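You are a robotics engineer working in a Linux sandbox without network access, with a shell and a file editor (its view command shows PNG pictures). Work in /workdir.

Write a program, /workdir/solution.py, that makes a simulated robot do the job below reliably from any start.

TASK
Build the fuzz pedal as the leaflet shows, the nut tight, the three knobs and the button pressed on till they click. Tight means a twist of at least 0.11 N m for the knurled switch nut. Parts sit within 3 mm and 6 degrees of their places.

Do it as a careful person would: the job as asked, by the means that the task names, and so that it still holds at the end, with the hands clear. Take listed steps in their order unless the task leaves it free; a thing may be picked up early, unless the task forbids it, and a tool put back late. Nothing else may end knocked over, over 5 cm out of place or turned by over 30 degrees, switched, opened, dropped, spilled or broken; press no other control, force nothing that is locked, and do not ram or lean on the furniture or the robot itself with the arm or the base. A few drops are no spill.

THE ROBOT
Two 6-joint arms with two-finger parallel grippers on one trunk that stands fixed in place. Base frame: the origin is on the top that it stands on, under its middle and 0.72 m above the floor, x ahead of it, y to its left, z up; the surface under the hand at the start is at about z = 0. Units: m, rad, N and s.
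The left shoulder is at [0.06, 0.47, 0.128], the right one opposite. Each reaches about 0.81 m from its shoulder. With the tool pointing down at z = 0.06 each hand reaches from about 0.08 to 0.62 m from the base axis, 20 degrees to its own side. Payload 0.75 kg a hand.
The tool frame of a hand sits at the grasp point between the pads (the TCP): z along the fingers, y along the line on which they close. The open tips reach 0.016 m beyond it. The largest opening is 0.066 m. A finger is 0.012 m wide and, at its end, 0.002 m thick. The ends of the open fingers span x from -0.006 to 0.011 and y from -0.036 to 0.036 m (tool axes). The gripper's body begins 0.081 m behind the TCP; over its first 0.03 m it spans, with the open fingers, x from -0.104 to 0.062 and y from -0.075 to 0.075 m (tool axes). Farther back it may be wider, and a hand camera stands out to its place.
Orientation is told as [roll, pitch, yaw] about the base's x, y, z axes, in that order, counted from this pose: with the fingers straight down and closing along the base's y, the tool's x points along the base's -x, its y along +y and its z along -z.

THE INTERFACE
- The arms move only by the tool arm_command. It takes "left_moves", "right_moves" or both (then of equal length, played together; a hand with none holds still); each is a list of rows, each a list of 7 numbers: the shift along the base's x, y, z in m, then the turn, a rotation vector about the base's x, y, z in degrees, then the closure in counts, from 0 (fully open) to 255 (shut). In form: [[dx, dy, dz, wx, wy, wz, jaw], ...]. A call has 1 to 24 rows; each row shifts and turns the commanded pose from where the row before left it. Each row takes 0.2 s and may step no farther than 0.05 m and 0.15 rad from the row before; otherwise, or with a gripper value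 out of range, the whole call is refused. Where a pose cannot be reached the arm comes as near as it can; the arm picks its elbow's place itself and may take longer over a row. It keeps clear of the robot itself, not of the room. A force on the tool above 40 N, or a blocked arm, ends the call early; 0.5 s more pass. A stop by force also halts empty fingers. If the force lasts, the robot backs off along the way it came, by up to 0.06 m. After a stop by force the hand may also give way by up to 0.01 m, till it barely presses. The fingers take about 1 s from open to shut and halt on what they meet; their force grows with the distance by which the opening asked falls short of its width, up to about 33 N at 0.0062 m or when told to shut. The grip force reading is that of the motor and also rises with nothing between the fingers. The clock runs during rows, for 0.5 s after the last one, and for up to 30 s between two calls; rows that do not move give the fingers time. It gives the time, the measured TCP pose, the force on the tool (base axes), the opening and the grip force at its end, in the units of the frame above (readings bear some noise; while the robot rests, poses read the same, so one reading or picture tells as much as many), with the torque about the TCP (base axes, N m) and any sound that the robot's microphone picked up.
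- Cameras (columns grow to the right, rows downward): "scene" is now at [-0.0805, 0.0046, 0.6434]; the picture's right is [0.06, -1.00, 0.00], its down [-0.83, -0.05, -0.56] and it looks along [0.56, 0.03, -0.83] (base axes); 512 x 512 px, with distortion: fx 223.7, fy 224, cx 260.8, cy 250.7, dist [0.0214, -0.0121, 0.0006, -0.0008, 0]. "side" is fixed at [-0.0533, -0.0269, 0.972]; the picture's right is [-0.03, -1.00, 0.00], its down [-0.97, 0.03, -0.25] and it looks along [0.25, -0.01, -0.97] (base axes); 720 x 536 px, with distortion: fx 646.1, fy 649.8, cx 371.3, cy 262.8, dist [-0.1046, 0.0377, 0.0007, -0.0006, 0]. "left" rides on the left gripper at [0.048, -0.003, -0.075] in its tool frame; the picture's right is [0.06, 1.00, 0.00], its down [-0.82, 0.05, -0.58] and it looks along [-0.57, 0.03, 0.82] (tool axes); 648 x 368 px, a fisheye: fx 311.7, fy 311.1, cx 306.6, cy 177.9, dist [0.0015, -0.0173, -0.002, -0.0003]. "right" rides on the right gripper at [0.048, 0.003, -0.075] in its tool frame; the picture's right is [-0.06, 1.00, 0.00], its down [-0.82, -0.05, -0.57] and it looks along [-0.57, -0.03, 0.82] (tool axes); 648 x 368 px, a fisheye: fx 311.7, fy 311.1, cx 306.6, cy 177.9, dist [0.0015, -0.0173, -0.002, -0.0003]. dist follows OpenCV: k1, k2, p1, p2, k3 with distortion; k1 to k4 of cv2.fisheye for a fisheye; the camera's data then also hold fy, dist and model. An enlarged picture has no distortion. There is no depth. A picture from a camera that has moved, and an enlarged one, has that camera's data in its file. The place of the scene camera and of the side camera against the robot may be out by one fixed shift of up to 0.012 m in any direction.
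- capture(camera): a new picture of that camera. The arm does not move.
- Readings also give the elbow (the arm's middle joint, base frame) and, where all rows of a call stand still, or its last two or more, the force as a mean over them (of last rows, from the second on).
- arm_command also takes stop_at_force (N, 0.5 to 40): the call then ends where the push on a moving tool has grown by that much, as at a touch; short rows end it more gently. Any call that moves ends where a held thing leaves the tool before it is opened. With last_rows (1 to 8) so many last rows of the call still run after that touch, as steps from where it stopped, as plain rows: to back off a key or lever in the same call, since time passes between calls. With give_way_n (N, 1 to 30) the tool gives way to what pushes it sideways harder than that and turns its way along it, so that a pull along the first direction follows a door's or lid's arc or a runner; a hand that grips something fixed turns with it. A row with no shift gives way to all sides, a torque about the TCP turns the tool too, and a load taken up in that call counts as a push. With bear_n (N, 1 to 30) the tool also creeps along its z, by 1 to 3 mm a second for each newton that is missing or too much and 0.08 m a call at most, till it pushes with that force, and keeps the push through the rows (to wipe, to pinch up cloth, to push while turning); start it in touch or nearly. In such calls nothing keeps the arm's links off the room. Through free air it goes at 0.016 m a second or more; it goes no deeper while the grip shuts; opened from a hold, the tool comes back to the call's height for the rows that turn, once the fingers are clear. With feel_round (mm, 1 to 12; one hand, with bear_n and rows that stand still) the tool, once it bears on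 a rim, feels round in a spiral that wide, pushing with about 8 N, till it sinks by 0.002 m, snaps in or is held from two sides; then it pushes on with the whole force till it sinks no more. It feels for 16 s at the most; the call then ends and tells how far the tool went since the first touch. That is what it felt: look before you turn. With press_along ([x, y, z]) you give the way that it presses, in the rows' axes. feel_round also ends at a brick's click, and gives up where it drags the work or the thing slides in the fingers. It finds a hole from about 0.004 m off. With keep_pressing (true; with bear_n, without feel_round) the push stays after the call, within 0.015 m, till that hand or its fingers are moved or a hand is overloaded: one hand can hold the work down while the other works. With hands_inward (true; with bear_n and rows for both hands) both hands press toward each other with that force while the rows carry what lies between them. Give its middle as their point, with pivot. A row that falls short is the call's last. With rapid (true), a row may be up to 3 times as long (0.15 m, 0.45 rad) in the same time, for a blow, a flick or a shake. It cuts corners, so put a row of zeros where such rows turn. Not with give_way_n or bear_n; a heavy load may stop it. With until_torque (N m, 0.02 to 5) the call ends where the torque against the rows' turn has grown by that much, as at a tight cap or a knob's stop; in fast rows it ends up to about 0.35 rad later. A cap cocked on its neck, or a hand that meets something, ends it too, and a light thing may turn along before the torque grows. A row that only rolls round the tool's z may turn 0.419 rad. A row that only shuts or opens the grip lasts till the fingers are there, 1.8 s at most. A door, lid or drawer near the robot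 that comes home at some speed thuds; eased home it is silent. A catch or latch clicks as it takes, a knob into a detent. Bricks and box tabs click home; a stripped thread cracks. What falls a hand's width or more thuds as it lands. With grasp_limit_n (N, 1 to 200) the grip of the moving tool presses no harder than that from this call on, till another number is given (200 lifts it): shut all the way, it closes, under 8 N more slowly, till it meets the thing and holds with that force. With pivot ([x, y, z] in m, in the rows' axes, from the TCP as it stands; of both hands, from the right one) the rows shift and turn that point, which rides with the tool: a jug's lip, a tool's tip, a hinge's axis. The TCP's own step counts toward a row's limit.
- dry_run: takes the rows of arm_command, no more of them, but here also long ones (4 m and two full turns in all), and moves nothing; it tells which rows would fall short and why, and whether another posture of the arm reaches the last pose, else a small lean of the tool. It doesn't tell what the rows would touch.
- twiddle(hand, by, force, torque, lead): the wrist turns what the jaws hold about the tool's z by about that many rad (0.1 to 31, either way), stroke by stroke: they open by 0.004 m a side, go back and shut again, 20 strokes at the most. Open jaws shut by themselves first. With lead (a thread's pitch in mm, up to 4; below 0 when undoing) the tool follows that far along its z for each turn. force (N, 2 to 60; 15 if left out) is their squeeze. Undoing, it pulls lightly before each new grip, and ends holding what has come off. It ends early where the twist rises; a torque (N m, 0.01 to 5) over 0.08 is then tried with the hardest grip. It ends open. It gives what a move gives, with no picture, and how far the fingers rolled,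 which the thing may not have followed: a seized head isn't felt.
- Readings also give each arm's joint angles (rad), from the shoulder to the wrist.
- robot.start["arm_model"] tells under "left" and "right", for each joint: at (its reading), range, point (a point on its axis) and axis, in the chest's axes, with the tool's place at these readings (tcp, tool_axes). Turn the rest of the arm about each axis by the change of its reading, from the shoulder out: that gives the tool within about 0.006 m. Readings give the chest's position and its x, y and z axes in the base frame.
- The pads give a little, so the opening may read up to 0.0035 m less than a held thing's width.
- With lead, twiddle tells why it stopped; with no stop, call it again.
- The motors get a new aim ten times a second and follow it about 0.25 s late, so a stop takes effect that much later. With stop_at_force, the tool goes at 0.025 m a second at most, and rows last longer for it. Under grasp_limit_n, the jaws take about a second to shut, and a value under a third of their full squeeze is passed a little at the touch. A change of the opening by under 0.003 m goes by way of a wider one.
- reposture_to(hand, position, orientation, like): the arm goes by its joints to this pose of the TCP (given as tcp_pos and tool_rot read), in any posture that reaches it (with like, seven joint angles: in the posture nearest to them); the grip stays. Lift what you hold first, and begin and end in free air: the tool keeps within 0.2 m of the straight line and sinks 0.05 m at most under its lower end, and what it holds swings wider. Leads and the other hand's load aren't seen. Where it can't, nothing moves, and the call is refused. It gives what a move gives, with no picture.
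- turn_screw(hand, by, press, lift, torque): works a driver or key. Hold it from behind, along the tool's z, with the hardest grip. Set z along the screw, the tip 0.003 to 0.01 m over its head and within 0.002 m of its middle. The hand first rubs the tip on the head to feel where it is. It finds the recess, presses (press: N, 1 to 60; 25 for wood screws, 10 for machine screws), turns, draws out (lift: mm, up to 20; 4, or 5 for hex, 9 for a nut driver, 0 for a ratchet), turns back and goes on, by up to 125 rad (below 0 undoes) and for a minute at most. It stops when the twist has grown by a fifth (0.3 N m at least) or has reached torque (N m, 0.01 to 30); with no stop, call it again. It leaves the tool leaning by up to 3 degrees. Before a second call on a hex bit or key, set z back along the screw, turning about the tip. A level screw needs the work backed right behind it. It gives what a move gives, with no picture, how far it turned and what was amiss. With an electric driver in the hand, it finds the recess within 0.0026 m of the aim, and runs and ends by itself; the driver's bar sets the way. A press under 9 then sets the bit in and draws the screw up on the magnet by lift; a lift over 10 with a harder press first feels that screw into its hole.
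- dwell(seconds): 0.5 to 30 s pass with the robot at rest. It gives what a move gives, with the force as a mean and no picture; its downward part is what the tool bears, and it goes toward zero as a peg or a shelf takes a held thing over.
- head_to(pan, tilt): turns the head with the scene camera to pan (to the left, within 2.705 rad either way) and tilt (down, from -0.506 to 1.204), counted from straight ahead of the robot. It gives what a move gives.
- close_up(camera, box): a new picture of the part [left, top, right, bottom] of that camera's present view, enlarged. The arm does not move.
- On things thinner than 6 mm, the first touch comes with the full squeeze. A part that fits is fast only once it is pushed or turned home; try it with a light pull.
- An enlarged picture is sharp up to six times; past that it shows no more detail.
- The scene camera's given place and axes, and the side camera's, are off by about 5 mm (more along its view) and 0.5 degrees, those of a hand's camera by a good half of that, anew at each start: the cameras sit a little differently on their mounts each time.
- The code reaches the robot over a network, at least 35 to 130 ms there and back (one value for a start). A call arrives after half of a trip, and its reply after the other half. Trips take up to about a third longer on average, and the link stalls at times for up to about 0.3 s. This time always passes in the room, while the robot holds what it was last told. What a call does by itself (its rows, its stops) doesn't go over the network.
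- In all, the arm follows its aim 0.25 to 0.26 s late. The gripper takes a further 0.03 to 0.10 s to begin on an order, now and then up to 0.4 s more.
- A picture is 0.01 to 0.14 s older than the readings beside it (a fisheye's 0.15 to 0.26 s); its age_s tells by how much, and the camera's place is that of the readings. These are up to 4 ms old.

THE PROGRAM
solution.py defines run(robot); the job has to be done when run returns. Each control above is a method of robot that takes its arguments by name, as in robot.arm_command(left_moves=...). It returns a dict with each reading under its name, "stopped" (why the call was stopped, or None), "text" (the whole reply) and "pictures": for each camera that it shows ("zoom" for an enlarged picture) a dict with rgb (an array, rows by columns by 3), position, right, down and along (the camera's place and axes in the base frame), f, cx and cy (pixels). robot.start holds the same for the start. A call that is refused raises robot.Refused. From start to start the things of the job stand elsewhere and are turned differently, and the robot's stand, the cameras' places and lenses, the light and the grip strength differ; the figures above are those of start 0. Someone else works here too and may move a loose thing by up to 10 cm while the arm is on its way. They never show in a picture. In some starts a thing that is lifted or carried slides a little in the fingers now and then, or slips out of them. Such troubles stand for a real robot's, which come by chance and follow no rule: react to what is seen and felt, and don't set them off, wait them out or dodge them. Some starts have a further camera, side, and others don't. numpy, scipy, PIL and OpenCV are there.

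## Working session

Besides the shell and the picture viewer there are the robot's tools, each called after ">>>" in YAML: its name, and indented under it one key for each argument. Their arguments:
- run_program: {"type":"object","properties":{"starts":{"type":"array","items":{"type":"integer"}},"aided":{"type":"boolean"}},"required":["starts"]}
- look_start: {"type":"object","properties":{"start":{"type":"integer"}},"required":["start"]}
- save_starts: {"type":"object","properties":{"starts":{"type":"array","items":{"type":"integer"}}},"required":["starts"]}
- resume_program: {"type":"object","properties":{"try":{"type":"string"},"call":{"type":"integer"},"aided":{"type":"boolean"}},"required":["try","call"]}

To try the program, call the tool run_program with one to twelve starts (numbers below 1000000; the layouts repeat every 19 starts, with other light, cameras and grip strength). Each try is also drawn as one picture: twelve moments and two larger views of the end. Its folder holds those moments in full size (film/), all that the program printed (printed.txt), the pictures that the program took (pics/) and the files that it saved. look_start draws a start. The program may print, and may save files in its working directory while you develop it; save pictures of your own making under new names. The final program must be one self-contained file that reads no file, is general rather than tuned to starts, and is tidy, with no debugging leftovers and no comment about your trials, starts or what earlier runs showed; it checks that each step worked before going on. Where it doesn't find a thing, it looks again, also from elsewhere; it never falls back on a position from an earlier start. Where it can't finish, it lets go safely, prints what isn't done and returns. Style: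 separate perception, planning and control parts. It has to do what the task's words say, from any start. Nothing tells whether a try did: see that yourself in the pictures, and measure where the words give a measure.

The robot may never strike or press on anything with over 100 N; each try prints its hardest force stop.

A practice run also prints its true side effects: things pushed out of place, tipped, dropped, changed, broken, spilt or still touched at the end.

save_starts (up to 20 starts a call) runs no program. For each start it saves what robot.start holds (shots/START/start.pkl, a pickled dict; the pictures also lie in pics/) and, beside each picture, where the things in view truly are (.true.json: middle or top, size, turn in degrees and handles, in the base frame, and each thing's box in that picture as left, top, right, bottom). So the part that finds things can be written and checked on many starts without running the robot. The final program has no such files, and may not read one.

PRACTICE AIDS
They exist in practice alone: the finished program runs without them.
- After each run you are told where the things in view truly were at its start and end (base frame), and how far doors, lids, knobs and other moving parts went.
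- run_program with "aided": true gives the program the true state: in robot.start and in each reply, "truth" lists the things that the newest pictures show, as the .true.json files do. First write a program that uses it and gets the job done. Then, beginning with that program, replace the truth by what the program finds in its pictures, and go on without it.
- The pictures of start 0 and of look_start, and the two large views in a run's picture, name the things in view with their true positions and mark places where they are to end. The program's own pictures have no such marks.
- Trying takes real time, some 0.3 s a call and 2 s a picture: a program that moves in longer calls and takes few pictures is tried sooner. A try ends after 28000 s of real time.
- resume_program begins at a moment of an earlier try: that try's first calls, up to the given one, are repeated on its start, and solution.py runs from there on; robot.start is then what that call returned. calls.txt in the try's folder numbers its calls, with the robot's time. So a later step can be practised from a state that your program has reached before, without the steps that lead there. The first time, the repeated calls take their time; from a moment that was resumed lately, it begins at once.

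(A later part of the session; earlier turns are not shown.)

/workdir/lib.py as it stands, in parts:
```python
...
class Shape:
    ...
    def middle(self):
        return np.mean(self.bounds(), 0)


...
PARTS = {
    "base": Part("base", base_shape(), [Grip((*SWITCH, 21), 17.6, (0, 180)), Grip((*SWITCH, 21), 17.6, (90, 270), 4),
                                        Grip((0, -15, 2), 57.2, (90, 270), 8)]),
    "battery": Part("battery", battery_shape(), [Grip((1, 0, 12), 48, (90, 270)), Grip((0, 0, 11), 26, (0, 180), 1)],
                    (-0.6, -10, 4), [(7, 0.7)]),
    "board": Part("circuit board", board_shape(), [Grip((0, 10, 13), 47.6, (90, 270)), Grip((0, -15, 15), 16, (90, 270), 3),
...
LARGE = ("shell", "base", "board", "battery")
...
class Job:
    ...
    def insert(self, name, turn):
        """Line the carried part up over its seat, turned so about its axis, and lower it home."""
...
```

```bash
cd /workdir; cat tools/harness.py tools/t_tumble.py tools/sol.sh tools/drop.sh build.sh tools/ed.py; sed -n '/^def best_of/,/^def /p' src/30_fit.py
```

```text
"""Dev-only: logging, overlays, checkpoints."""
import sys, os, pickle, time, traceback; sys.path.insert(0,'/workdir'); sys.path.insert(0,'/workdir/tools')
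import lib
from lib import *
from viz import overlay
np.set_printoptions(linewidth=200,suppress=True,precision=2)
TRUE={'base':'pedal base','battery':'block battery','board':'circuit board','shell':'pedal shell','washer':'nylon washer','nut':'knurled switch nut','button':'footswitch button','red':'red pedal knob','cream':'cream pedal knob','blue':'blue pedal knob'}
LOG=open('log.txt','w'); os.makedirs('ov',exist_ok=True)
def log(*a): print(f'[{P.n}]',*a,file=LOG,flush=True)
class Proxy:
    n=0; truth={}; t=0
    def bind(s,robot): s.r=robot; s.start=robot.start; s.Refused=robot.Refused; s.note(robot.start); return s
    def note(s,r):
        s.t=r.get('t',s.t)
        for t in r.get('truth') or []:
            if isinstance(t,dict):
                o=s.truth.get(t['name']); s.truth[t['name']]=t
                if o and t['name'] not in TRUE.values() and (np.abs(np.subtract(o['centre'],t['centre'])).max()>.0015 or abs((o['yaw']-t['yaw']+180)%360-180)>1.5): log('!! moved',t['name'],o['centre'],o['yaw'],'->',t['centre'],t['yaw'])
    def __getattr__(s,k):
        if k.startswith('__') or k in('r','start','Refused'): raise AttributeError(k)
        def call(**kw):
            r=getattr(s.r,k)(**kw); s.n+=1; s.note(r)
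            if k not in('close_up','capture'):
                h=kw.get('hand') or ('left' if 'left_moves' in kw else 'right'); rows=kw.get(h+'_moves')
                o={a:b for a,b in kw.items() if not a.endswith('moves')}
                extra=[l for l in r['text'].split('\n') if l.strip() and not l.startswith(('t:','left_','right_','chest','head pan','left joints','right joints'))]
                log(f"t={r['t']:.0f}",k if k!='arm_command' else '',h[0],len(rows or ()),(np.sum(rows,0)[:3]*1000).round(1) if rows else '',o or '','p',(np.array(r[h+'_tcp_pos'])*1000).round(1),'F',r[h+'_force'],'Tz',r[h+'_torque'][2],'w',round(r[h+'_gripper_width']*1000,1),r[h+'_finger_force'],r['stopped'] or '',' | '.join(extra)[:400])
            return r
        return call
    def __reduce__(s): return (getP,())
P=Proxy()
def getP(): return P
def mmdeg(e): return np.r_[e[:3]/MM,e[3:]/DEG].round(1)
_fit=HandCamera.fit; _look=HandCamera.look; ITEMS=[]
def fit(self,view,name,*a,**k):
    t=time.time(); prior=self.belief.pose(name,self.name); sd=np.sqrt(np.diag(self.belief.doubt(name,self.name))); bl=self.blockers(name); f=_fit(self,view,name,*a,**k)
    log('   fit',name,f'{f.score:.2f} {f.support:.0f} chi {self.surprise(name,f):.0f} f{view.f:.0f}','innov',mmdeg(offset(prior,f.seen)),'sd',mmdeg(sd),f'{time.time()-t:.1f}s')
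    if ITEMS and ITEMS[0][0] is not view: ITEMS.clear()
    ITEMS.append((view,self.belief.shapes[name],f.seen,bl,f'{name} {f.score:.2f}'))
    cv2.imwrite(f'ov/{P.n:03d}.jpg',overlay(view,[i[1:4] for i in ITEMS],text=f'{P.n} '+' '.join(i[4] for i in ITEMS)))
    return f
HandCamera.fit=fit
_cg=lib.choose_grasp
def cg(belief,name,*a,**k):
    t=time.time(); g=_cg(belief,name,*a,**k)
    log("   grasp",name,None if g is None else (g.hand,f"cost {g.cost:.1f} open {g.opening:.0f} z in part",g.tool[:3,2].round(2),"cam side",(belief.pose(name)@g.tool)[:2,0].round(1)),f"{time.time()-t:.1f}s"); return g
lib.choose_grasp=cg
MOVES=[]; _send=Arm.send
def send(self,aims,still=0,sense=np.zeros(6),**o):
    rec=dict(h=self.hand,q0=self.angles.copy(),a0=self.aim.copy(),aims=np.array(aims),still=still,o=o,load=self.load,sag=self.friction.sag.copy(),drag=self.friction.drag.copy(),n=P.n)
    try:
        n=self.load
        if n in DROP and len(aims)>3 and not o and self.opening==0:
            DROP[n]-=1
            if DROP[n]<0: del DROP[n]; return drop(self,aims)
        return _send(self,aims,still,sense,**o)
    finally:
        rec.update(q1=self.angles.copy(),F=self.force,T=self.torque,push=self.push,stop=self.reply['stopped']); pickle.dump(rec,MOVEF); MOVEF.flush()
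        if self.push>2: log(f'   push {self.push:.1f}')
DROP={}; RNG=np.random.default_rng()
def drop(arm,aims):
    k=int(RNG.integers(len(aims)//2,len(aims))); n=arm.load; fr=[arm.chain.forward(a) for a in (arm.aim,*aims)]
    op=255*(1-min(arm.width+6,66)/66)
    rows=[[*(b[:3,3]-a[:3,3]).tolist(),*(rotvec(b[:3,:3]@a[:3,:3].T)/DEG).tolist(),255.0 if i<k-2 else float(op)] for i,(a,b) in enumerate(zip(fr,fr[1:]))]+[[0.0]*6+[float(op)]]*3+[[0.0]*6+[255.0]]
    arm.note(P.arm_command(**{arm.hand+'_moves':rows})); arm.aim=aims[-1]
    P.capture(camera='scene'); t=P.truth[TRUE[n]]; log('!! DROP',n,'from z',round(fr[k][2,3]*1000),t['centre'],'tilt',t['tilt']); _print(f'[{P.n}] DROP',n,t['centre'],t['tilt'])
    return 'dropped'
MOVEF=open('moves.pkl','wb'); Arm.send=send
def checkpoint(job,tag,extra=None):
    st=P.start; P.start=None
    pickle.dump((job,extra,P.n),open(f'cp_{tag}.pkl','wb')); P.start=st; log('== checkpoint',tag); print('cp',tag,P.n)
def restore(run,tag):
    job,extra,P.n=pickle.load(open(f'/workdir/runs/{run}/cp_{tag}.pkl','rb')); return job,extra
def true_pose(name):
    t=P.truth[TRUE[name]]; T=pose(t['centre'],rot(EZ*t['yaw']*DEG)); return T@pose([-.001*(name=='battery'),0,-t['size'][2]/2]),t['tilt']
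def fake_survey(job,names=None):
    P.head_to(pan=0.0,tilt=1.1); P.capture(camera='scene'); B=job.belief; rng=np.random.default_rng(0)
    for n in names or PARTS:
        if TRUE[n] not in P.truth: print('no truth',n); continue
        T,tilt=true_pose(n); B.shapes[n]=PARTS[n].shape; B.place(n,None,T,spread(3*MM,np.array([1+tilt,1+tilt,3])*DEG))
    if names: return
    ex=spread(.1*MM,.01*DEG)
    for n,k,sh in(('knob tray','knob board',tray_shape(170,130)),('case tray','case board',tray_shape(200,180))):
        t=P.truth[k]; B.shapes[n]=sh; B.place(n,None,pose([*t['centre'][:2],0],rot(EZ*t['yaw']*DEG)),ex)
    B.shapes['mic']=pillar((33,215,350),(28,350,470)); B.place('mic',None,pose([*P.truth['boom microphone']['centre'][:2],0]),ex)
    B.shapes['leaflets']=leaflet_shape(); B.place('leaflets',None,pose([P.truth['pedal leaflet']['centre'][0]-.1,0,0]),ex)
def rel(job,n):
    B=job.belief; return mmdeg(offset(B.pose('base')@seat_of(n),B.pose(n)))
def true_rel(n):
    return mmdeg(offset(true_pose('base')[0]@seat_of(n),true_pose(n)[0])),true_pose(n)[1],P.truth[TRUE[n]]['foot_top_z']
def calib(job):
    B=job.belief
    for h in HANDS: log('   calib',h,'bias',(B.local[h+' bias']*1000).round(),'flange',mmdeg(offset(pose(),B.local[h])),'sd',mmdeg(np.sqrt(np.diag(B.covariance[B.block[h],B.block[h]]))),'cam',(B.local[h+' camera'][:3,3]*1000).round(1))
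# ---- tracing of the job
def trace(cls,*names):
    for n in names:
        def mk(n,f):
            def g(self,*a,**k):
                log('>>',n,*[x for x in a if isinstance(x,str)]); r=f(self,*a,**k)
                if isinstance(r,(bool,np.bool_,float)): log('<<',n,r if isinstance(r,(bool,np.bool_)) else round(r*1000,2))
                return r
            return g
        setattr(cls,n,mk(n,getattr(cls,n)))
trace(Job,'pick','deliver','set_down','insert','press_home','screw_nut','take_nut','tighten','recover','search','prepare_base','take_stock','get_bearings','clear_view')
trace(HandCamera,'recognise','find_among')
def wrapm(cls,n):
    def deco(h):
        f=getattr(cls,n); setattr(cls,n,lambda self,*a,**k:h(f,self,*a,**k))
    return deco
def tr(n):
    try: e,t,z=true_rel(n); return f'true {e} tilt {t}'
    except KeyError: return ''
@wrapm(Job,'lower')
def _(f,s,frame,lowest):
    n=s.arm.load; log('   lower from',mmdeg(offset(frame,s.belief.pose(n)))); r=f(s,frame,lowest); log('   lower to' if r else '   lower to HELD',round(lowest*1000,1),mmdeg(offset(frame,s.belief.pose(n)))); return r
@wrapm(Job,'line_up')
def _(f,s,n,seat,h,tol):
    r=f(s,n,seat,h,tol); log('   lined up',n,r,mmdeg(offset(seat(),s.belief.pose(n))),tr(n)); return r
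@wrapm(Job,'tighten')
def _(f,s):
    r=f(s); log('== seat fast',r<1.6,round(r,1),'way',round(np.median(s.nut_ways)*1000,2),'bear',s.bearing,tr('nut')); return r
@wrapm(HandCamera,'colour_of')
def _(f,s,v,n,seen):
    r=f(s,v,n,seen); log('   colour',n,r); return r
@wrapm(Arm,'roll')
def _(f,s,*a,**k):
    r=f(s,*a,**k)
    try: log('   roll',round(a[0],2),'Tz',s.torque[2],'nut',(P.truth[TRUE['nut']]['yaw']-P.truth[TRUE['base']]['yaw'])%360,'base',P.truth[TRUE['base']]['yaw'],P.truth[TRUE['base']]['centre'])
    except KeyError: pass
    return r
@wrapm(HandCamera,'turn_of')
def _(f,s,n):
    r=f(s,n); log('   turn of',n,round(r/DEG,1)); return r
@wrapm(Job,'check_seat')
def _(f,s,n):
    try: f(s,n)
    finally: log('== seat',n,'clicked',s.arm.has_clicked,mmdeg(offset(s.seat(n),s.belief.pose(n))),tr(n),n in s.done)
@wrapm(Job,'advance')
def _(f,s,n):
    if STOP[0] and STOP[0](s,n): raise Abort
    st=P.start; P.start=None; pickle.dump((s,None,P.n),open(f'cp_{P.n}.pkl','wb')); P.start=st; log('== step',n,f't={P.t:.0f}')
    try: f(s,n)
    except Exception as e: log('!! trouble',repr(e)); raise
@wrapm(HandCamera,'any_way_round')
def _(f,s,view,n):
    t=time.time(); r=f(s,view,n); log('   any way',n,f'{r.score:.2f} tilt {tilt_of(s.belief.pose(s.name)@r.seen)/DEG:.0f} {time.time()-t:.1f}s')
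    cv2.imwrite(f'ov/{P.n:03d}w.jpg',overlay(view,[(s.belief.shapes[n],r.seen,s.blockers(n))],text=f'{P.n} any {n} {r.score:.2f}')); return r
@wrapm(HandCamera,'shows_bore')
def _(f,s,v,seen):
    r=f(s,v,seen); log('   bore',r); return r
_pt=lib.pointer_turn
def pt(*a): r=_pt(*a); log('   pointer',np.round(r,2).tolist()); return r
lib.pointer_turn=pt
@wrapm(Survey,'update')
def _(f,s,table,*a):
    pickle.dump(([(v.rgb,v.f,v.centre,v.frame) for v in table.views],table.camera),open(f'map_{P.n}.pkl','wb'))
    t=time.time(); f(s,table,*a); B=s.belief
    im=np.clip(np.exp(table.colour[...,2:]+np.dstack([table.colour[...,1],0*table.colour[...,0],table.colour[...,0]]))*100,0,255).astype(np.uint8)*table.known[...,None]
    im=np.ascontiguousarray(im[::-1,::-1]); out=[]
    for n in PARTS:
        if n in B.shapes:
            m=apply(B.pose(n),B.shapes[n].middle()); c=table.cells(m[None])[0]; cv2.putText(im,n,(int(1039-c[1]),int(639-c[0])),0,.45,(0,255,255),1)
            if TRUE[n] in P.truth: out.append(f"{n} {((m-P.truth[TRUE[n]]['centre'])*1000).round().astype(int)}")
        else: out.append(n+' MISSING')
    cv2.imwrite(f'ov/{P.n:03d}map.jpg',im); log('   survey',*out,f'{time.time()-t:.1f}s')
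@wrapm(Survey,'find_microphone')
def _(f,s,d,margin,**k):
    sc=[]; sl=lib.slide
    def slide2(*a): r=sl(*a); sc.append(r[0]); return r
    lib.slide=slide2; t=time.time()
    try: f(s,d,margin,**k)
    finally: lib.slide=sl
    B=s.belief; log('   mic',f'{max(sc):.2f} median {np.median(sc):.2f}',(B.pose('microphone')[:2,3]*1000).round() if 'microphone' in B.shapes else None,'true',P.truth.get('boom microphone',{}).get('centre'),f'{time.time()-t:.1f}s')
@wrapm(HandCamera,'fit_level')
def _(f,s,view,n):
    r=f(s,view,n); log('   level',n,f'{r.score:.2f} {r.support:.0f} merit {r.merit:.0f} tilt {tilt_of(s.belief.pose(s.name)@r.seen)/DEG:.0f}'); return r
STOP=[None]; LIMIT=[1100]
_print=print
SAID=[]
class Abort(BaseException): pass
def lprint(*a):
    a=[str(x).replace('; the commanded pose is now the measured one','').replace('; trying again','') for x in a]
    log('PRINT',*a)
    if 'was dropped' in a[0] or (LIMIT[0]>1100 and 'has left' in a[0]): return
    _print(f'[{P.n}]',*a); SAID.append(a[0][:40])
    if SAID.count(SAID[-1])>=5 or len(SAID)>20 or P.n>LIMIT[0]: raise Abort
lib.print=lprint
def patch(job):
    for n,s in job.belief.shapes.items(): s.__dict__.setdefault('rounding',np.zeros(0))
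    if 'battery' in job.belief.shapes: job.belief.shapes['battery']=PARTS['battery'].shape
    job.__dict__.setdefault('has_bearings',True); job.__dict__.setdefault('flaws',[]); job.belief.__dict__.setdefault('berth',0)
    for a in job.arms.values(): a.__dict__.setdefault('has_clicked',False); a.__dict__.setdefault('knocks',0)
    if 'shell' in job.done: job.belief.shapes['board']=BARE_SHAFTS
def dev_run(robot,resume=None):
    P.bind(robot); t=time.time()
    try:
        if resume:
            job,_=restore(*resume); patch(job); job.build(); job.let_go(); print(job.remaining())
        else: lib.run(P)
    except Abort: print('dev abort')
    except Exception: print(traceback.format_exc()[-900:]); log(traceback.format_exc())
    print(f'calls {P.n} t {P.t:.0f} real {time.time()-t:.0f}')
import sys; sys.path.insert(0,'/workdir/tools')
from off import *
from multiprocessing import Pool
def one(a):
    name,k=a; cv2.setNumThreads(1); rng=np.random.default_rng(k); out=[]; t0=time.time()
    for yaw in range(0,360,60):
        job=cp('045_start57',{'base':36,'battery':43,'board':76,'shell':114}.get(name,512)); patch(job); B=job.belief; job.survey.rough.discard(name); B.berth=0
        room=Room(B,[name])
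        while True:
            T=pose((rng.uniform(.15,.35),rng.uniform(-.12,.2),0),rot((yaw+rng.uniform(0,60))*DEG*EZ))@tumbled_poses(name)[k]
            if room.gap(T,load_balls(PARTS[name].shape,pose()))>.012: break
        s=''
        for step in range(5):
            B.local[name]=T; goals=job.goals(name); g=choose_grasp(B,name,goals,{'left':0,'right':0},[])
            if g is None: s+='X'; break
            _,goal=choose_goal(Room(B,[name]),B.true_chain(g.hand),g.tool,g.width,goals,{}); T=goal.frame; s+=f'{tilt_of(T)/DEG:.0f}({g.cost:.0f})>'
            if tilt_of(T)<1: break
        out.append(s.rstrip('>'))
    return f'{name} {k} {tilt_of(tumbled_poses(name)[k])/DEG:.0f}: '+' | '.join(out)+f' {time.time()-t0:.0f}s'
if __name__=='__main__':
    for n in PARTS:
        bad=[(i,t,l,sp) for i,g in enumerate(PARTS[n].grips) for t in g.turns[:2] for l in LEANS[:9] for sp in (14,8,5) if not fits_round(n,gripping_pose(g,t,l),min(g.width+sp,66))]
        if bad: print('excluded',n,len(bad),sorted({b[0] for b in bad}),bad[:6])
    with Pool(2) as p:
        for l in p.imap(one,eval(sys.argv[1])): print(l,flush=True)
#!/bin/bash
# sol.sh [run call]
cd /workdir; ./build.sh || exit 1
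r=""; [ -n "$1" ] && r=", resume=('$(basename $(ls -d runs/$1* | head -1))', $2)"
printf "import sys; sys.path.insert(0,'/workdir/tools')\nfrom harness import *\ndef run(robot): dev_run(robot$r)\n" > solution.py
#!/bin/bash
cd /workdir; ./build.sh || exit 1
cat > solution.py <<F
import sys; sys.path.insert(0,'/workdir/tools')
from harness import *
def run(robot):
    LIMIT[0]=1600
    for n in ${1:-PARTS}: DROP[n]=int(RNG.integers(0,3))
    dev_run(robot)
F
#!/bin/bash
cd /workdir; cat src/*.py > lib.py; python3 -c "import lib" && if [ "$1" = s ]; then cp lib.py solution.py; fi
def sub(p,*pairs):
    p='/workdir/'+p; s=open(p).read()
    if isinstance(pairs[0],str): pairs=[pairs]
    for a,b in pairs:
        assert a in s,(p,a[:60]); s=s.replace(a,b)
    open(p,'w').write(s)
def between(p,a,b,new):
    p='/workdir/'+p; s=open(p).read(); i=s.index(a); j=s.index(b,i) if b else len(s); open(p,'w').write(s[:i]+new+s[j:])
def best_of(view, shape, candidates, reach, covariance, blockers=(), keep=6):
    """The best fit among many candidate poses, each of which may lie `reach` off across the picture."""
    per_metre = view.f / np.linalg.norm(candidates[0][:3, 3])
    slid = [slide(view, shape, seen, reach * per_metre, level_for(shape, per_metre), blockers) for seen in candidates]
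    slid.sort(key=lambda entry: -entry[0])
    fits = [locate(view, shape, seen, covariance, blockers, keep=2) for _, seen in slid[:keep]]
    return max(fits, key=lambda fit: fit.score)


def colours_at(view, seen, points):
```

```bash
cd /workdir; cat src/20_shape.py | sed -n 1,144p; cat tools/off.py; ls runs | tail -15; cat runs/048_start108/printed.txt
```

```text
# ======================================================================================
# Perception: models of the parts
# ======================================================================================

class Shape:
    """Edges and solids of a part, given in millimetres in the part's own frame.

    An edge between two faces counts fully where it is an outline, and by its `crease` factor
    where both faces are in sight, since faces of one colour may differ little.
    """

    def __init__(self, spacing):
        self.spacing = spacing
        self.samples = np.zeros((0, 14))    # point, tangent, two face normals, weight, crease factor
        self.rounding = np.zeros(0)         # for the first samples, the radius by which their edge is rounded
        self.hulls, self.cones, self.outlined = [], [], []
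        self.pieces = []                    # for each solid, points that span it

    def _add(self, points, tangents, faces, weight, crease):
        if weight > 0:
            vectors = [np.broadcast_to(v, points.shape) for v in (points * MM, tangents, *faces)]
            self.samples = np.vstack([self.samples, np.c_[np.hstack(vectors), np.tile((weight, crease), (len(points), 1))]])

    def _shares(self, length):
        count = max(2, int(round(length / self.spacing)))
        return (np.arange(count) + 0.5) / count

    def line(self, start, end, faces=(EZ, -EZ), weight=1.0, crease=1.0):
        start, way = np.array(start, float), np.subtract(end, start)
        self._add(start + self._shares(np.linalg.norm(way))[:, None] * way, unit(way), faces, weight, crease)

    def rectangle(self, x, y, z, weight=1.0, crease=1.0, face=None):
        """A printed rectangle or, with `face`, the rim of a box's top or bottom."""
        corners = [(x[0], y[0], z), (x[1], y[0], z), (x[1], y[1], z), (x[0], y[1], z)]
        for k, side in enumerate((-EX, -EY, EX, EY)):
            self.line(corners[k], corners[k - 1], (EZ, EZ) if face is None else (face, side), weight, crease)

    def ring(self, x, y, z, radius, weight=1.0, crease=1.0, faces=(EZ, EZ), slope=0.0):
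        """A printed ring or a hole or, with one face only, the rim of a round solid."""
        angles = 2 * np.pi * self._shares(max(2 * np.pi * radius, 12 * self.spacing))
        out = np.c_[np.cos(angles), np.sin(angles), 0 * angles]
        self._add((x, y, z) + radius * out, np.cross(EZ, out), (*faces, out - slope * EZ)[:2], weight, crease)

    def bore(self, radius):
        """A hole in the middle of the underside."""
        self.ring(0, 0, 0, radius, faces=(-EZ, -EZ))

    def hull(self, corners):
        """A convex solid that hides things but adds no edges."""
        corners = np.array(corners, float) * MM
        self.hulls.append(np.unique(ConvexHull(corners).equations.round(7), axis=0))
        self.pieces.append(corners)

    def box(self, x, y, z, top=1.0, side=1.0, foot=1.0, crease=0.4):
        self.hull(list(itertools.product(x, y, z)))
        self.rectangle(x, y, z[1], top, crease, EZ)
        self.rectangle(x, y, z[0], foot, crease, -EZ)
        for i, j in itertools.product((0, 1), repeat=2):
            self.line((x[i], y[j], z[0]), (x[i], y[j], z[1]), ((2 * i - 1) * EX, (2 * j - 1) * EY), side, crease)

    def rounded_box(self, x, y, z, radius):
        """A box with rounded edges, of which only the outlines show; it has to be the shape's first piece."""
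        inner = [(low + radius, high - radius) for low, high in (x, y, z)]
        self.box(*inner, crease=0)
        self.rounding = np.full(len(self.samples), radius * MM)
        self.hulls, self.pieces = [], []
        self.hull([corner + radius * way for corner in itertools.product(*inner) for way in (EX, EY, EZ, -EX, -EY, -EZ)])

    def cone(self, x, y, z, radius, top=1.0, side=1.0, foot=1.0, crease=0.4):
        """An upright cylinder or, with two radii, the stump of a cone."""
        radius = np.broadcast_to(radius, 2)
        solid = np.array([x, y, z[0], z[1], radius[0], radius[1]]) * MM
        slope = (radius[1] - radius[0]) / (z[1] - z[0])
        self.cones.append(solid)
        self.pieces.append(np.array([(x + r * np.cos(angle), y + r * np.sin(angle), h)
                                     for r, h in zip(radius, z) for angle in np.arange(12) * np.pi / 6]) * MM)
        self.ring(x, y, z[0], radius[0], foot, crease, [-EZ], slope)
        self.ring(x, y, z[1], radius[1], top, crease, [EZ], slope)
        if side > 0:
            self.outlined.append((solid, self._shares(z[1] - z[0]), side))

    def edges(self, eye):
        """Points, tangents and weights of all edges, with the round solids' outlines for this eye."""
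        sight = unit(eye - self.samples[:, :3])
        less, more = np.sort([(sight * self.samples[:, k:k + 3]).sum(1) for k in (6, 9)], 0)
        creases = self.samples[:, 13] * np.clip((less - 0.08) / 0.14, 0, 1)
        weights = [self.samples[:, 12] * np.where(less > 0, creases, more > 0)]
        points, tangents = [self.samples[:, :3].copy()], [self.samples[:, 3:6]]
        rounded = slice(len(self.rounding))
        aside = unit(np.cross(sight[rounded], tangents[0][rounded]))
        outward = np.sign((aside * (self.samples[rounded, 6:9] + self.samples[rounded, 9:12])).sum(1))
        points[0][rounded] += aside * (outward * self.rounding)[:, None]
        for (x, y, z0, z1, r0, r1), shares, weight in self.outlined:
            slope, away = (r1 - r0) / (z1 - z0), np.hypot(eye[0] - x, eye[1] - y)
            cosine = (r0 + slope * (eye[2] - z0)) / max(away, 1e-9)
            if abs(cosine) < 0.95:
                for sign in (-1, 1):
                    angle = np.arctan2(eye[1] - y, eye[0] - x) + sign * np.arccos(cosine)
                    out = np.array([np.cos(angle), np.sin(angle), 0])
                    way = (r1 - r0) * out + (z1 - z0) * EZ
                    points.append(np.array([x, y, z0]) + r0 * out + shares[:, None] * way)
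                    tangents.append(np.tile(unit(way), (len(shares), 1)))
                    weights.append(np.full(len(shares), weight))
        return np.vstack(points), np.vstack(tangents), np.concatenate(weights)

    def hides(self, points, eye, margin):
        """Which points the solids, grown by the margin, hide from the eye."""
        rays = eye - points
        rays = np.where(np.abs(rays) < 1e-9, 1e-9, rays)
        hidden = np.zeros(len(points), bool)
        for planes in self.hulls:
            rate = rays @ planes[:, :3].T
            crossing = (margin - planes[:, 3] - points @ planes[:, :3].T) / np.where(rate == 0, 1e-12, rate)
            hidden |= np.where(rate < 0, crossing, 0).max(1) < np.where(rate >= 0, crossing, 1).min(1).clip(max=1)
        flat = (rays[:, :2] ** 2).sum(1)
        for x, y, z0, z1, r0, r1 in self.cones:
            near, far = (z0 - margin - points[:, 2]) / rays[:, 2], (z1 + margin - points[:, 2]) / rays[:, 2]
            enter, leave = np.maximum(np.minimum(near, far), 0), np.minimum(np.maximum(near, far), 1)
            start = points[:, :2] - (x, y)
            closest = np.clip(-(start * rays[:, :2]).sum(1) / flat, enter, leave)
            for at in (closest, enter, leave):
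                radius = r0 + (r1 - r0) * (points[:, 2] + at * rays[:, 2] - z0) / (z1 - z0) + margin
                hidden |= (enter < leave) & (np.linalg.norm(start + at[:, None] * rays[:, :2], axis=1) < radius)
        return hidden

    def distance(self, points):
        """How far each point lies outside the solids; near a corner the figure is a little low."""
        gaps = [(points @ planes[:, :3].T + planes[:, 3]).max(1) for planes in self.hulls]
        for x, y, z0, z1, r0, r1 in self.cones:
            aside = np.hypot(points[:, 0] - x, points[:, 1] - y) - max(r0, r1)
            gaps.append(np.maximum(aside, np.maximum(z0 - points[:, 2], points[:, 2] - z1)))
        return np.min(gaps, 0)

    def bounds(self):
        points = np.vstack(self.pieces)
        return points.min(0), points.max(0)

    def corners(self):
        return np.array(list(itertools.product(*zip(*self.bounds()))))

    def middle(self):
        return np.mean(self.bounds(), 0)


"""Offline access to checkpoints."""
import sys,os,tempfile; sys.path.insert(0,'/workdir/tools'); os.chdir(tempfile.mkdtemp())
from harness import *
import glob
Shape.rounding=np.zeros(0)
def cp(run,n):
    run=os.path.basename(glob.glob(f'/workdir/runs/{run}*')[0]); return restore(run,n)[0]
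import json
def pic(run,n):
    d=glob.glob(f'/workdir/runs/{run}*')[0]
    k=sum('close_up' in l for l in open(d+'/calls.txt').read().split('\n')[:n])
    f=sorted(glob.glob(d+'/pics/*_zoom.json'),key=lambda p:int(os.path.basename(p).split('_')[0]))[k-1]; j=json.load(open(f)); j['rgb']=cv2.imread(f[:-4]+'png')[...,::-1].copy(); return View(j)
def stand(job,view):
    """put the nearer arm where the view was taken"""
    B=job.belief; best=None
    for h,a in job.arms.items():
        T=view.frame@inverse(a.camera.mount); q=a.chain.posture(T)
        if q is None: continue
        yield h,q
045_start72
045_start75
045_start87
046_start57
047_start58
048_start100
048_start101
048_start102
048_start103
048_start104
048_start105
048_start106
048_start107
048_start108
048_start109
the base is slipping; trying again
the base has left the fingers
the left hand was stopped in row 11 (left hand): the held thing left the tool; the commanded pose is now the measured one; trying again
the circuit board has left the fingers
the circuit board is nowhere to be seen; trying again
the circuit board is nowhere to be seen; trying again
the circuit board is nowhere to be seen; trying again
the circuit board is nowhere to be seen; trying again
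the circuit board is nowhere to be seen; trying again
the circuit board is nowhere to be seen; trying again
the circuit board is nowhere to be seen; trying again
the circuit board is nowhere to be seen; trying again
the circuit board is nowhere to be seen; trying again
the circuit board is nowhere to be seen; trying again
not done: base, circuit board, shell, washer, nut, red knob, cream knob, blue knob, button
```

```bash
cd /workdir; ./build.sh; cat > /tmp/faces.py <<'E'
import sys; sys.path.insert(0,'/workdir')
from lib import *
np.set_printoptions(suppress=True,precision=2)
for name in LARGE+('red','button','nut'):
    pts=np.vstack(PARTS[name].shape.pieces); H=ConvexHull(pts)
    print(name,'mean',pts.mean(0)*1000)
    groups={}
    for eq,s in zip(H.equations,H.simplices):
        k=tuple(np.round(eq[:3],2)+0.0); groups.setdefault(k,[]).append(s)
    out=[]
    for k,ss in groups.items():
        area=sum(np.linalg.norm(np.cross(pts[s[1]]-pts[s[0]],pts[s[2]]-pts[s[0]]))/2 for s in ss)*1e6
        out.append((area,k))
    for a,k in sorted(out,reverse=True)[:12]: print('   ',round(a),'up',-np.array(k),'tilt',round(np.degrees(np.arccos(np.clip(-k[2],-1,1)))))
E
python3 /tmp/faces.py
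```

```text
shell mean [-0.   0.  14.5]
    6496 up [-0. -0. -1.] tilt 180
    6496 up [-0. -0.  1.] tilt 0
    3248 up [-1. -0. -0.] tilt 90
    3248 up [ 1. -0. -0.] tilt 90
    1682 up [-0. -1. -0.] tilt 90
    1682 up [-0.  1. -0.] tilt 90
base mean [ 0.   -3.86 20.71]
    6361 up [-0. -0.  1.] tilt 0
    3163 up [-0.9  -0.   -0.43] tilt 115
    3163 up [ 0.9  -0.   -0.43] tilt 115
    1973 up [-0.   -0.49 -0.87] tilt 150
    1511 up [-0.    0.97 -0.24] tilt 104
    434 up [-1. -0. -0.] tilt 90
    434 up [ 1. -0. -0.] tilt 90
    425 up [-0.   -0.68 -0.73] tilt 137
    367 up [-0.29 -0.41 -0.86] tilt 149
    367 up [ 0.29 -0.41 -0.86] tilt 149
    223 up [-0. -1. -0.] tilt 90
    223 up [-0.  1. -0.] tilt 90
board mean [-0.    1.93 22.34]
    2137 up [-0. -0.  1.] tilt 0
    768 up [-0.   -0.98 -0.22] tilt 103
    536 up [-0.68  0.45 -0.58] tilt 125
    536 up [ 0.68  0.45 -0.58] tilt 125
    481 up [-0. -0. -1.] tilt 180
    453 up [-0.    1.   -0.01] tilt 91
    406 up [ 1.   -0.   -0.03] tilt 92
    406 up [-1.   -0.   -0.03] tilt 92
    403 up [-0.   -0.92 -0.38] tilt 112
    205 up [ 0.91  0.2  -0.37] tilt 112
    205 up [-0.91  0.2  -0.37] tilt 112
    110 up [-0.29  0.88 -0.37] tilt 112
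battery mean [ 0.  -0.   8.5]
    1047 up [-0. -0. -1.] tilt 180
    1047 up [-0. -0.  1.] tilt 0
    651 up [-0. -1. -0.] tilt 90
    651 up [-0.  1. -0.] tilt 90
    352 up [-1. -0. -0.] tilt 90
    352 up [ 1. -0. -0.] tilt 90
    68 up [-0.   -0.71 -0.71] tilt 135
    68 up [-0.   -0.71  0.71] tilt 45
    68 up [-0.    0.71 -0.71] tilt 135
    68 up [-0.    0.71  0.71] tilt 45
    37 up [-0.71 -0.   -0.71] tilt 135
    37 up [-0.71 -0.    0.71] tilt 45
red mean [-0.  -0.  11.2]
    214 up [-0. -0.  1.] tilt 0
    147 up [-0. -0. -1.] tilt 180
    63 up [-0.97  0.26 -0.  ] tilt 90
    63 up [ 0.71 -0.71 -0.  ] tilt 90
    63 up [-0.26  0.97 -0.  ] tilt 90
    63 up [ 0.26  0.97 -0.  ] tilt 90
    63 up [-0.71 -0.71 -0.  ] tilt 90
    63 up [-0.26 -0.97 -0.  ] tilt 90
    63 up [ 0.71  0.71 -0.  ] tilt 90
    63 up [-0.97 -0.26 -0.  ] tilt 90
    63 up [ 0.26 -0.97 -0.  ] tilt 90
    63 up [ 0.97 -0.26 -0.  ] tilt 90
button mean [-0.  -0.   5.4]
    432 up [-0. -0. -1.] tilt 180
    432 up [-0. -0.  1.] tilt 0
    67 up [-0.97  0.26 -0.  ] tilt 90
    67 up [-0.26  0.97 -0.  ] tilt 90
    67 up [ 0.26  0.97 -0.  ] tilt 90
    67 up [ 0.71 -0.71 -0.  ] tilt 90
    67 up [-0.26 -0.97 -0.  ] tilt 90
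    67 up [-0.97 -0.26 -0.  ] tilt 90
    67 up [-0.71 -0.71 -0.  ] tilt 90
    67 up [ 0.26 -0.97 -0.  ] tilt 90
    67 up [ 0.97  0.26 -0.  ] tilt 90
    67 up [ 0.97 -0.26 -0.  ] tilt 90
nut mean [-0.  0.  4.]
    331 up [-0. -0.  1.] tilt 0
    331 up [-0. -0. -1.] tilt 180
    43 up [-0.97  0.26 -0.  ] tilt 90
    43 up [ 0.26  0.97 -0.  ] tilt 90
    43 up [-0.26  0.97 -0.  ] tilt 90
    43 up [ 0.71 -0.71 -0.  ] tilt 90
    43 up [-0.26 -0.97 -0.  ] tilt 90
    43 up [-0.97 -0.26 -0.  ] tilt 90
    43 up [-0.71 -0.71 -0.  ] tilt 90
    43 up [ 0.26 -0.97 -0.  ] tilt 90
    43 up [ 0.97 -0.26 -0.  ] tilt 90
    43 up [ 0.97  0.26 -0.  ] tilt 90
```

```bash
cd /workdir; cat > /tmp/faces.py <<'E'
import sys; sys.path.insert(0,'/workdir')
from lib import *
np.set_printoptions(suppress=True,precision=2)
for name in LARGE:
    sh=PARTS[name].shape; pts=np.vstack(sh.pieces); F=np.unique(ConvexHull(pts).equations.round(5),axis=0)
    for w in (sh.middle(),sh.middle()*(1,1,.8),sh.middle()*(1,1,.6)):
        print(name,w*1000)
        for f in F:
            foot=w-f[:3]*(f@np.r_[w,1]); out=(F@np.r_[foot,1]).max()
            if out<.001 and name in('base','board'): print('    up',-f[:3],round(np.degrees(np.arccos(np.clip(-f[2],-1,1)))),'out',round(out*1000,2),'h',round(-f@np.r_[w,1]*1000,1))
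E
python3 /tmp/faces.py; ls runs/048_start108; grep -i -A3 "circuit board" runs/048_start108/*.txt | head -20; python3 - <<'E'
import json,glob
f=sorted(glob.glob('/workdir/shots/0/pics/*scene.true.json') or glob.glob('/workdir/shots/*/*/*.true.json') or glob.glob('/workdir/shots/*/*.true.json'))
print(f[:2])
E
```

```text
shell [ 0.   0.  14.5]
shell [ 0.   0.  11.6]
shell [0.  0.  8.7]
base [ 0.  0. 29.]
    up [ 0.9   0.   -0.43] 116 out 0.43 h 14.9
    up [ 0.    0.97 -0.24] 104 out 0.0 h 48.0
    up [0. 0. 1.] 0 out 0.0 h 29.0
    up [ 0.   -0.49 -0.87] 151 out -0.0 h 7.2
    up [-0.9   0.   -0.43] 116 out 0.43 h 14.9
base [ 0.   0.  23.2]
    up [ 0.9   0.   -0.43] 116 out 0.0 h 17.4
    up [ 0.74 -0.16 -0.66] 131 out 0.23 h 17.5
    up [ 0.71 -0.19 -0.68] 133 out 0.6 h 17.5
    up [ 0.    0.97 -0.24] 104 out 0.0 h 49.4
    up [0. 0. 1.] 0 out 0.0 h 23.2
    up [ 0.   -0.49 -0.87] 151 out -0.0 h 12.2
    up [-0.71 -0.19 -0.68] 133 out 0.6 h 17.5
    up [-0.74 -0.16 -0.66] 131 out 0.23 h 17.5
    up [-0.9   0.   -0.43] 116 out 0.0 h 17.4
base [ 0.   0.  17.4]
    up [ 0.9   0.   -0.43] 116 out 0.0 h 19.9
    up [ 0.74 -0.16 -0.66] 131 out 0.27 h 21.3
    up [ 0.71 -0.19 -0.68] 133 out 0.07 h 21.4
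    up [ 0.24  0.9  -0.36] 111 out 0.32 h 52.3
    up [ 0.    0.97 -0.24] 104 out 0.0 h 50.8
    up [0. 0. 1.] 0 out 0.0 h 17.4
    up [ 0.   -0.49 -0.87] 151 out -0.0 h 17.3
    up [-0.24  0.9  -0.36] 111 out 0.32 h 52.3
    up [-0.71 -0.19 -0.68] 133 out 0.07 h 21.4
    up [-0.74 -0.16 -0.66] 131 out 0.27 h 21.3
    up [-0.9   0.   -0.43] 116 out 0.0 h 19.9
board [ 0.    0.   16.95]
    up [ 0.68  0.45 -0.58] 126 out 0.0 h 17.3
    up [ 0.61  0.41 -0.68] 133 out 0.44 h 17.9
    up [ 0.29  0.88 -0.37] 112 out -0.0 h 20.6
    up [ 0.24  0.91 -0.33] 109 out 0.28 h 20.9
    up [ 0.24  0.9  -0.37] 112 out 0.1 h 20.7
    up [-0.  1.  0.] 90 out 0.08 h 21.9
    up [ 0.    1.   -0.01] 90 out 0.0 h 21.8
    up [0. 0. 1.] 0 out 0.0 h 16.8
    up [-0. -0. -1.] 180 out 0.0 h 16.8
    up [-0.   -0.73 -0.68] 133 out 0.69 h 19.6
    up [ 0.   -0.92 -0.38] 112 out 0.0 h 17.6
    up [-0.   -0.98 -0.22] 102 out 0.14 h 18.1
    up [-0.24  0.9  -0.37] 112 out 0.1 h 20.7
    up [-0.24  0.91 -0.33] 109 out 0.28 h 20.9
    up [-0.29  0.88 -0.37] 112 out -0.0 h 20.6
    up [-0.61  0.41 -0.68] 133 out 0.44 h 17.9
    up [-0.68  0.45 -0.58] 126 out 0.0 h 17.3
board [ 0.    0.   13.56]
    up [1. 0. 0.] 90 out 0.39 h 24.4
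    up [ 1.    0.   -0.03] 92 out 0.04 h 24.0
    up [ 0.91  0.2  -0.37] 112 out 0.9 h 22.0
    up [ 0.68  0.45 -0.58] 126 out 0.0 h 19.3
    up [ 0.61  0.41 -0.68] 133 out 0.75 h 20.2
    up [ 0.29  0.88 -0.37] 112 out -0.0 h 21.8
    up [ 0.24  0.91 -0.33] 109 out 0.11 h 22.0
    up [ 0.24  0.9  -0.37] 112 out 0.09 h 22.0
    up [-0.  1.  0.] 90 out 0.06 h 21.9
    up [ 0.    1.   -0.01] 90 out 0.0 h 21.8
    up [0. 0. 1.] 0 out 0.0 h 13.5
    up [-0. -0. -1.] 180 out 0.0 h 20.2
    up [ 0.   -0.92 -0.38] 112 out 0.0 h 18.9
    up [-0.   -0.98 -0.22] 102 out -0.0 h 18.8
    up [-0.24  0.9  -0.37] 112 out 0.09 h 22.0
    up [-0.24  0.91 -0.33] 109 out 0.11 h 22.0
    up [-0.29  0.88 -0.37] 112 out -0.0 h 21.8
    up [-0.61  0.41 -0.68] 133 out 0.75 h 20.2
    up [-0.68  0.45 -0.58] 126 out 0.0 h 19.3
    up [-0.91  0.2  -0.37] 112 out 0.9 h 22.0
    up [-1.    0.   -0.03] 92 out 0.04 h 24.0
    up [-1.  0.  0.] 90 out 0.39 h 24.4
board [ 0.    0.   10.17]
    up [1. 0. 0.] 90 out 0.28 h 24.4
    up [ 1.    0.   -0.03] 92 out 0.0 h 24.1
    up [ 0.91  0.2  -0.37] 112 out 0.09 h 23.2
    up [ 0.88  0.24 -0.41] 114 out 0.49 h 23.2
    up [ 0.68  0.45 -0.58] 126 out 0.0 h 21.3
    up [ 0.59  0.59 -0.55] 123 out 0.93 h 22.5
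    up [ 0.29  0.88 -0.37] 112 out -0.0 h 23.1
    up [ 0.24  0.91 -0.33] 109 out -0.0 h 23.1
    up [ 0.24  0.9  -0.37] 112 out 0.07 h 23.2
    up [-0.  1.  0.] 90 out 0.04 h 21.9
    up [ 0.    1.   -0.01] 90 out 0.0 h 21.9
    up [0. 0. 1.] 0 out 0.0 h 10.1
    up [-0. -0. -1.] 180 out 0.0 h 23.6
    up [ 0.   -0.92 -0.38] 112 out 0.41 h 20.2
    up [-0.   -0.98 -0.22] 102 out -0.0 h 19.5
    up [-0.24  0.9  -0.37] 112 out 0.07 h 23.2
    up [-0.24  0.91 -0.33] 109 out -0.0 h 23.1
    up [-0.29  0.88 -0.37] 112 out -0.0 h 23.1
    up [-0.59  0.59 -0.55] 123 out 0.93 h 22.5
    up [-0.68  0.45 -0.58] 126 out 0.0 h 21.3
    up [-0.88  0.24 -0.41] 114 out 0.49 h 23.2
    up [-0.91  0.2  -0.37] 112 out 0.09 h 23.2
    up [-1.    0.   -0.03] 92 out 0.0 h 24.1
    up [-1.  0.  0.] 90 out 0.28 h 24.4
battery [0.  0.  8.5]
battery [0.  0.  6.8]
battery [0.  0.  5.1]
calls.txt
film.png
printed.txt
solution.py
runs/048_start108/printed.txt:the circuit board has left the fingers
runs/048_start108/printed.txt:the circuit board is nowhere to be seen; trying again
runs/048_start108/printed.txt:the circuit board is nowhere to be seen; trying again
runs/048_start108/printed.txt:the circuit board is nowhere to be seen; trying again
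runs/048_start108/printed.txt:the circuit board is nowhere to be seen; trying again
runs/048_start108/printed.txt:the circuit board is nowhere to be seen; trying again
runs/048_start108/printed.txt:the circuit board is nowhere to be seen; trying again
runs/048_start108/printed.txt:the circuit board is nowhere to be seen; trying again
runs/048_start108/printed.txt:the circuit board is nowhere to be seen; trying again
runs/048_start108/printed.txt:the circuit board is nowhere to be seen; trying again
runs/048_start108/printed.txt:the circuit board is nowhere to be seen; trying again
runs/048_start108/printed.txt:not done: base, circuit board, shell, washer, nut, red knob, cream knob, blue knob, button
['/workdir/shots/0/pics/000_scene.true.json']
```

```bash
cd /workdir; sed -n 1,200p src/30_fit.py
```

```text
# ======================================================================================
# Perception: fitting a model's edges to a picture
# ======================================================================================

class View:
    """An enlarged (pinhole) picture with its brightness and colour gradients at several scales."""

    CHANNELS = np.array([[0.33, 0.45, 0.22], [0.9, -0.9, 0.0], [0.35, 0.35, -0.7]], np.float32)

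    def __init__(self, picture):
        self.rgb = picture["rgb"]
        self.f, self.centre = float(picture["f"]), np.array([picture["cx"], picture["cy"]], float)
        self.size = np.array(self.rgb.shape[1::-1])
        self.frame = camera_frame(picture)
        self._levels = {}

    def project(self, points):
        return self.centre + self.f * points[:, :2] / np.maximum(points[:, 2:], 1e-4)

    def ray(self, pixels):
        pixels = np.atleast_2d(pixels)
        return np.c_[(pixels - self.centre) / self.f, np.ones(len(pixels))]

    def level(self, level):
        """Gradients along x and y and the local brightness of the picture halved `level` times."""
        if level not in self._levels:
            image = cv2.transform(self.rgb.astype(np.float32), self.CHANNELS)
            for _ in range(level):
                image = cv2.pyrDown(image)
            image = cv2.GaussianBlur(image, (0, 0), 0.7)
            slopes = [cv2.Sobel(image, cv2.CV_32F, dx, 1 - dx, scale=0.125) for dx in (1, 0)]
            self._levels[level] = (*slopes, cv2.GaussianBlur(image[..., 0], (0, 0), 2.0) + 12)
        return self._levels[level]

    def oriented(self, level):
        """Edge strength for each of eight directions of the edge's normal, slightly widened."""
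        if ("oriented", level) not in self._levels:
            gx, gy, light = self.level(level)
            xx, yy, xy = (gx * gx).sum(2), (gy * gy).sum(2), (gx * gy).sum(2)
            maps = []
            for angle in np.arange(8) * np.pi / 8:
                cos, sin = np.float32(np.cos(angle)), np.float32(np.sin(angle))
                across = cos * cos * xx + 2 * cos * sin * xy + sin * sin * yy
                power = np.maximum(across - 3 * (xx + yy - across), 0) / light ** 2
                strength = power / (power + np.float32(0.045 ** 2))
                maps.append(cv2.GaussianBlur(strength, (0, 0), 0.8) - 0.6 * cv2.blur(strength, (9, 9)))
            self._levels["oriented", level] = maps
        return self._levels["oriented", level]


def camera_frame(picture):
    left, _, right = np.linalg.svd(np.array([picture["right"], picture["down"], picture["along"]], float).T)
    return pose(picture["position"], left @ right)


def visible_edges(view, shape, seen, blockers):
    """Pixels, normals, weights and pose derivatives of the edges in sight.

    `seen` is the part's pose in the camera frame; `blockers` lists (shape, pose in the camera
    frame, margin) of whatever may stand in front of it.
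    """
    eye = inverse(seen)[:3, 3]
    points, tangents, weights = shape.edges(eye)
    in_camera = apply(seen, points)
    pixels = view.project(in_camera)
    keep = (weights > 0) & (in_camera[:, 2] > 0.02) & np.all((pixels > 4) & (pixels < view.size - 5), 1)
    keep[keep] = ~shape.hides(points[keep], eye, -0.12 * MM)
    for other, frame, margin in blockers:
        back = inverse(frame)
        keep[keep] = ~other.hides(apply(back, in_camera[keep]), back[:3, 3], margin)
    points, in_camera, pixels = points[keep], in_camera[keep], pixels[keep]
    along = (view.project(in_camera + 1e-4 * tangents[keep] @ seen[:3, :3].T) - pixels) * in_camera[:, 2:] / view.f / 1e-4
    normals = unit(np.c_[-along[:, 1], along[:, 0]])
    depth = in_camera[:, 2:]
    by_shift = view.f / depth * np.c_[normals, -(normals * in_camera[:, :2]).sum(1) / depth[:, 0]] @ seen[:3, :3]
    weights = weights[keep] * np.clip(np.linalg.norm(along, axis=1), 0, 1)
    return pixels, normals, weights, np.c_[by_shift, np.cross(points, by_shift)]


def edge_peaks(view, level, pixels, normals, reach):
    """Offsets (in full-size pixels) and strengths of the edges found along each normal."""
    scale = 2 ** level
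    steps = np.arange(-reach - 1, reach + 2, dtype=np.float32)
    tangents = np.c_[normals[:, 1], -normals[:, 0]]
    grid = (pixels[:, None, None] / scale + steps[None, :, None, None] * normals[:, None, None]
            + np.array([-2.0, 0, 2.0])[None, None, :, None] * tangents[:, None, None])
    grid = grid.reshape(len(pixels), -1, 2).astype(np.float32)
    gx, gy, light = (cv2.remap(image, grid, None, cv2.INTER_LINEAR, borderMode=cv2.BORDER_REPLICATE)
                     .reshape(len(pixels), len(steps), 3, -1).mean(2) for image in view.level(level))
    nx, ny = normals[:, 0, None, None], normals[:, 1, None, None]
    across, along = ((gx * nx + gy * ny) ** 2).sum(2), ((gx * ny - gy * nx) ** 2).sum(2)
    size = np.sqrt(across)
    before, here, after = size[:, :-2], size[:, 1:-1], size[:, 2:]
    around = np.minimum(np.roll(size, 3, 1), np.roll(size, -3, 1))[:, 1:-1]
    power = np.maximum((here - 0.7 * np.minimum(around, here)) ** 2 - 4 * along[:, 1:-1], 0)
    strength = ((here >= before) & (here > after)) * np.sqrt(power) / light[:, 1:-1, 0]
    offsets = steps[1:-1] + np.clip(0.5 * (before - after) / np.minimum(before - 2 * here + after, -1e-6), -0.5, 0.5)
    return offsets * scale, strength


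@dataclass
class Fit:
    seen: np.ndarray            # the part's pose in the camera frame
    information: np.ndarray     # what the picture alone says about a step of that pose
    score: float                # share of the expected edges that were found
    support: float              # weight of the edges found

    @property
    def merit(self):
        """The edges found less most of those missed; unlike the score, it does not favour a part's plainer side."""
        return self.support * (1.8 - 0.8 / max(self.score, 1e-6))


def match_edges(offsets, strength, predicted, width):
    """Where each sample's edge most likely lies, how sure that is, and how well it is met."""
    near = np.exp(-0.5 * ((offsets - predicted[:, None]) / width) ** 2)
    power = strength ** 2
    votes = near * power / (power + 0.08 ** 2)
    total = votes.sum(1) + 1e-9
    return (votes * offsets).sum(1) / total, total / (total + 0.1), (near * power / (power + 0.03 ** 2)).max(1)


def refine(view, shape, seen, prior, covariance, blockers=(), levels=(2, 1, 0, 0)):
    """Pull the pose onto the picture's edges, from coarse to fine, held near the prior pose."""
    stiffness = np.linalg.inv(covariance)
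    fit = Fit(seen, np.zeros((6, 6)), 0.0, 0.0)
    for level in levels:
        pixels, normals, weights, slopes = visible_edges(view, shape, fit.seen, blockers)
        if len(pixels) < 12:
            return Fit(fit.seen, np.zeros((6, 6)), 0.0, 0.0)
        offsets, strength = edge_peaks(view, level, pixels, normals, 7)
        error, step = offset(prior, fit.seen), np.zeros(6)
        noise = np.hypot(0.5 * 2 ** level, 0.06 * MM * view.f / np.linalg.norm(fit.seen[:3, 3]))
        worth = weights * min(1.0, 40 / weights.sum()) / noise ** 2
        for width in np.array([2.6, 2.6, 1.9, 1.9, 1.4, 1.4, 1.1, 1.1]) * 2 ** level:
            target, sure, _ = match_edges(offsets, strength, slopes @ step, width)
            information = slopes.T @ (slopes * (sure * worth)[:, None])
            step = np.linalg.solve(information + stiffness, slopes.T @ (sure * worth * target) - stiffness @ error)
        found = match_edges(offsets, strength, slopes @ step, 1.3 * 2 ** level)[2] @ weights
        fit = Fit(nudged(fit.seen, step), information, found / weights.sum(), found)
    return fit


def slide(view, shape, seen, radius, level, blockers=()):
    """The best shift of the model across the picture within `radius` pixels: (score, shifted pose)."""
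    pixels, normals, weights, _ = visible_edges(view, shape, seen, blockers)
    if len(pixels) < 12:
        return -1.0, seen
    every = max(1, len(pixels) // 140)
    pixels, normals, weights = pixels[::every], normals[::every], weights[::every]
    scale = 2 ** level
    reach = int(np.ceil(radius / scale))
    maps = view.oriented(level)
    height, width = maps[0].shape
    bins = np.round(np.arctan2(normals[:, 1], normals[:, 0]) / (np.pi / 8)).astype(int) % 8
    total = np.zeros((2 * reach + 1, 2 * reach + 1), np.float32)
    for (u, v), direction, weight in zip(np.round(pixels / scale).astype(int) - reach, bins, weights.astype(np.float32)):
        u0, v0, u1, v1 = max(u, 0), max(v, 0), min(u + 2 * reach + 1, width), min(v + 2 * reach + 1, height)
        total[v0 - v:v1 - v, u0 - u:u1 - u] += weight * maps[direction][v0:v1, u0:u1]
    row, column = np.unravel_index(np.argmax(total), total.shape)
    middle = pixels.mean(0)
    old, new = unit(view.ray([middle, middle + scale * np.array([column - reach, row - reach])]))
    return total[row, column] / (weights.sum() + 3), pose(rotation=rot(np.cross(old, new))) @ seen


def guesses(view, shape, prior, covariance, blockers, level):
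    """Poses round the prior that differ in the model's size and turn, spaced to suit the level."""
    _, normals, weights, slopes = visible_edges(view, shape, prior, blockers)
    if len(weights) < 12:
        return [prior]
    root = np.linalg.cholesky(covariance)
    scale = np.sqrt(weights / weights.sum())[:, None]
    moves = scale * slopes @ root
    moves -= scale * normals @ np.linalg.lstsq(scale * normals, moves, rcond=None)[0]
    _, sizes, ways = np.linalg.svd(moves, full_matrices=False)
    spacing = 1.5 * 2 ** level
    while np.prod(2 * (counts := np.floor(2.5 * sizes / spacing + 0.3).astype(int)) + 1) > 80:
        spacing *= 1.15
    steps = [np.array(index) * spacing / np.maximum(sizes, 1e-6)
             for index in itertools.product(*(range(-n, n + 1) for n in counts))]
    return [nudged(prior, root @ ways.T @ step) for step in steps if step @ step < 12]


def level_for(shape, per_metre):
    """How often a picture may be halved for a search while the part stays recognisable."""
    return int(np.clip(np.log2(np.ptp(shape.corners(), axis=0).max() * per_metre / 45), 0, 2))


def locate(view, shape, prior, covariance, blockers=(), keep=3):
    """Search the picture round the prior pose and return the fit that explains it best."""
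    middle = apply(prior, shape.middle())
    per_metre = view.f / max(np.linalg.norm(middle), 0.03)
    across = prior[:3, :3] @ carried_over(pose(shape.middle()))[:3]
    across -= np.outer(unit(middle), unit(middle) @ across)
    radius = 3 * np.sqrt(np.linalg.eigvalsh(across @ covariance @ across.T)[-1]) * per_metre + 8
    level = level_for(shape, per_metre)
    slid = [slide(view, shape, guess, radius, level, blockers)
            for guess in guesses(view, shape, prior, covariance, blockers, level)]
    slid.sort(key=lambda entry: -entry[0])
    starts = [(seen, (level, *range(level, 0, -1), 0, 0)) for _, seen in slid[:max(keep, len(slid) // 10)]]
```

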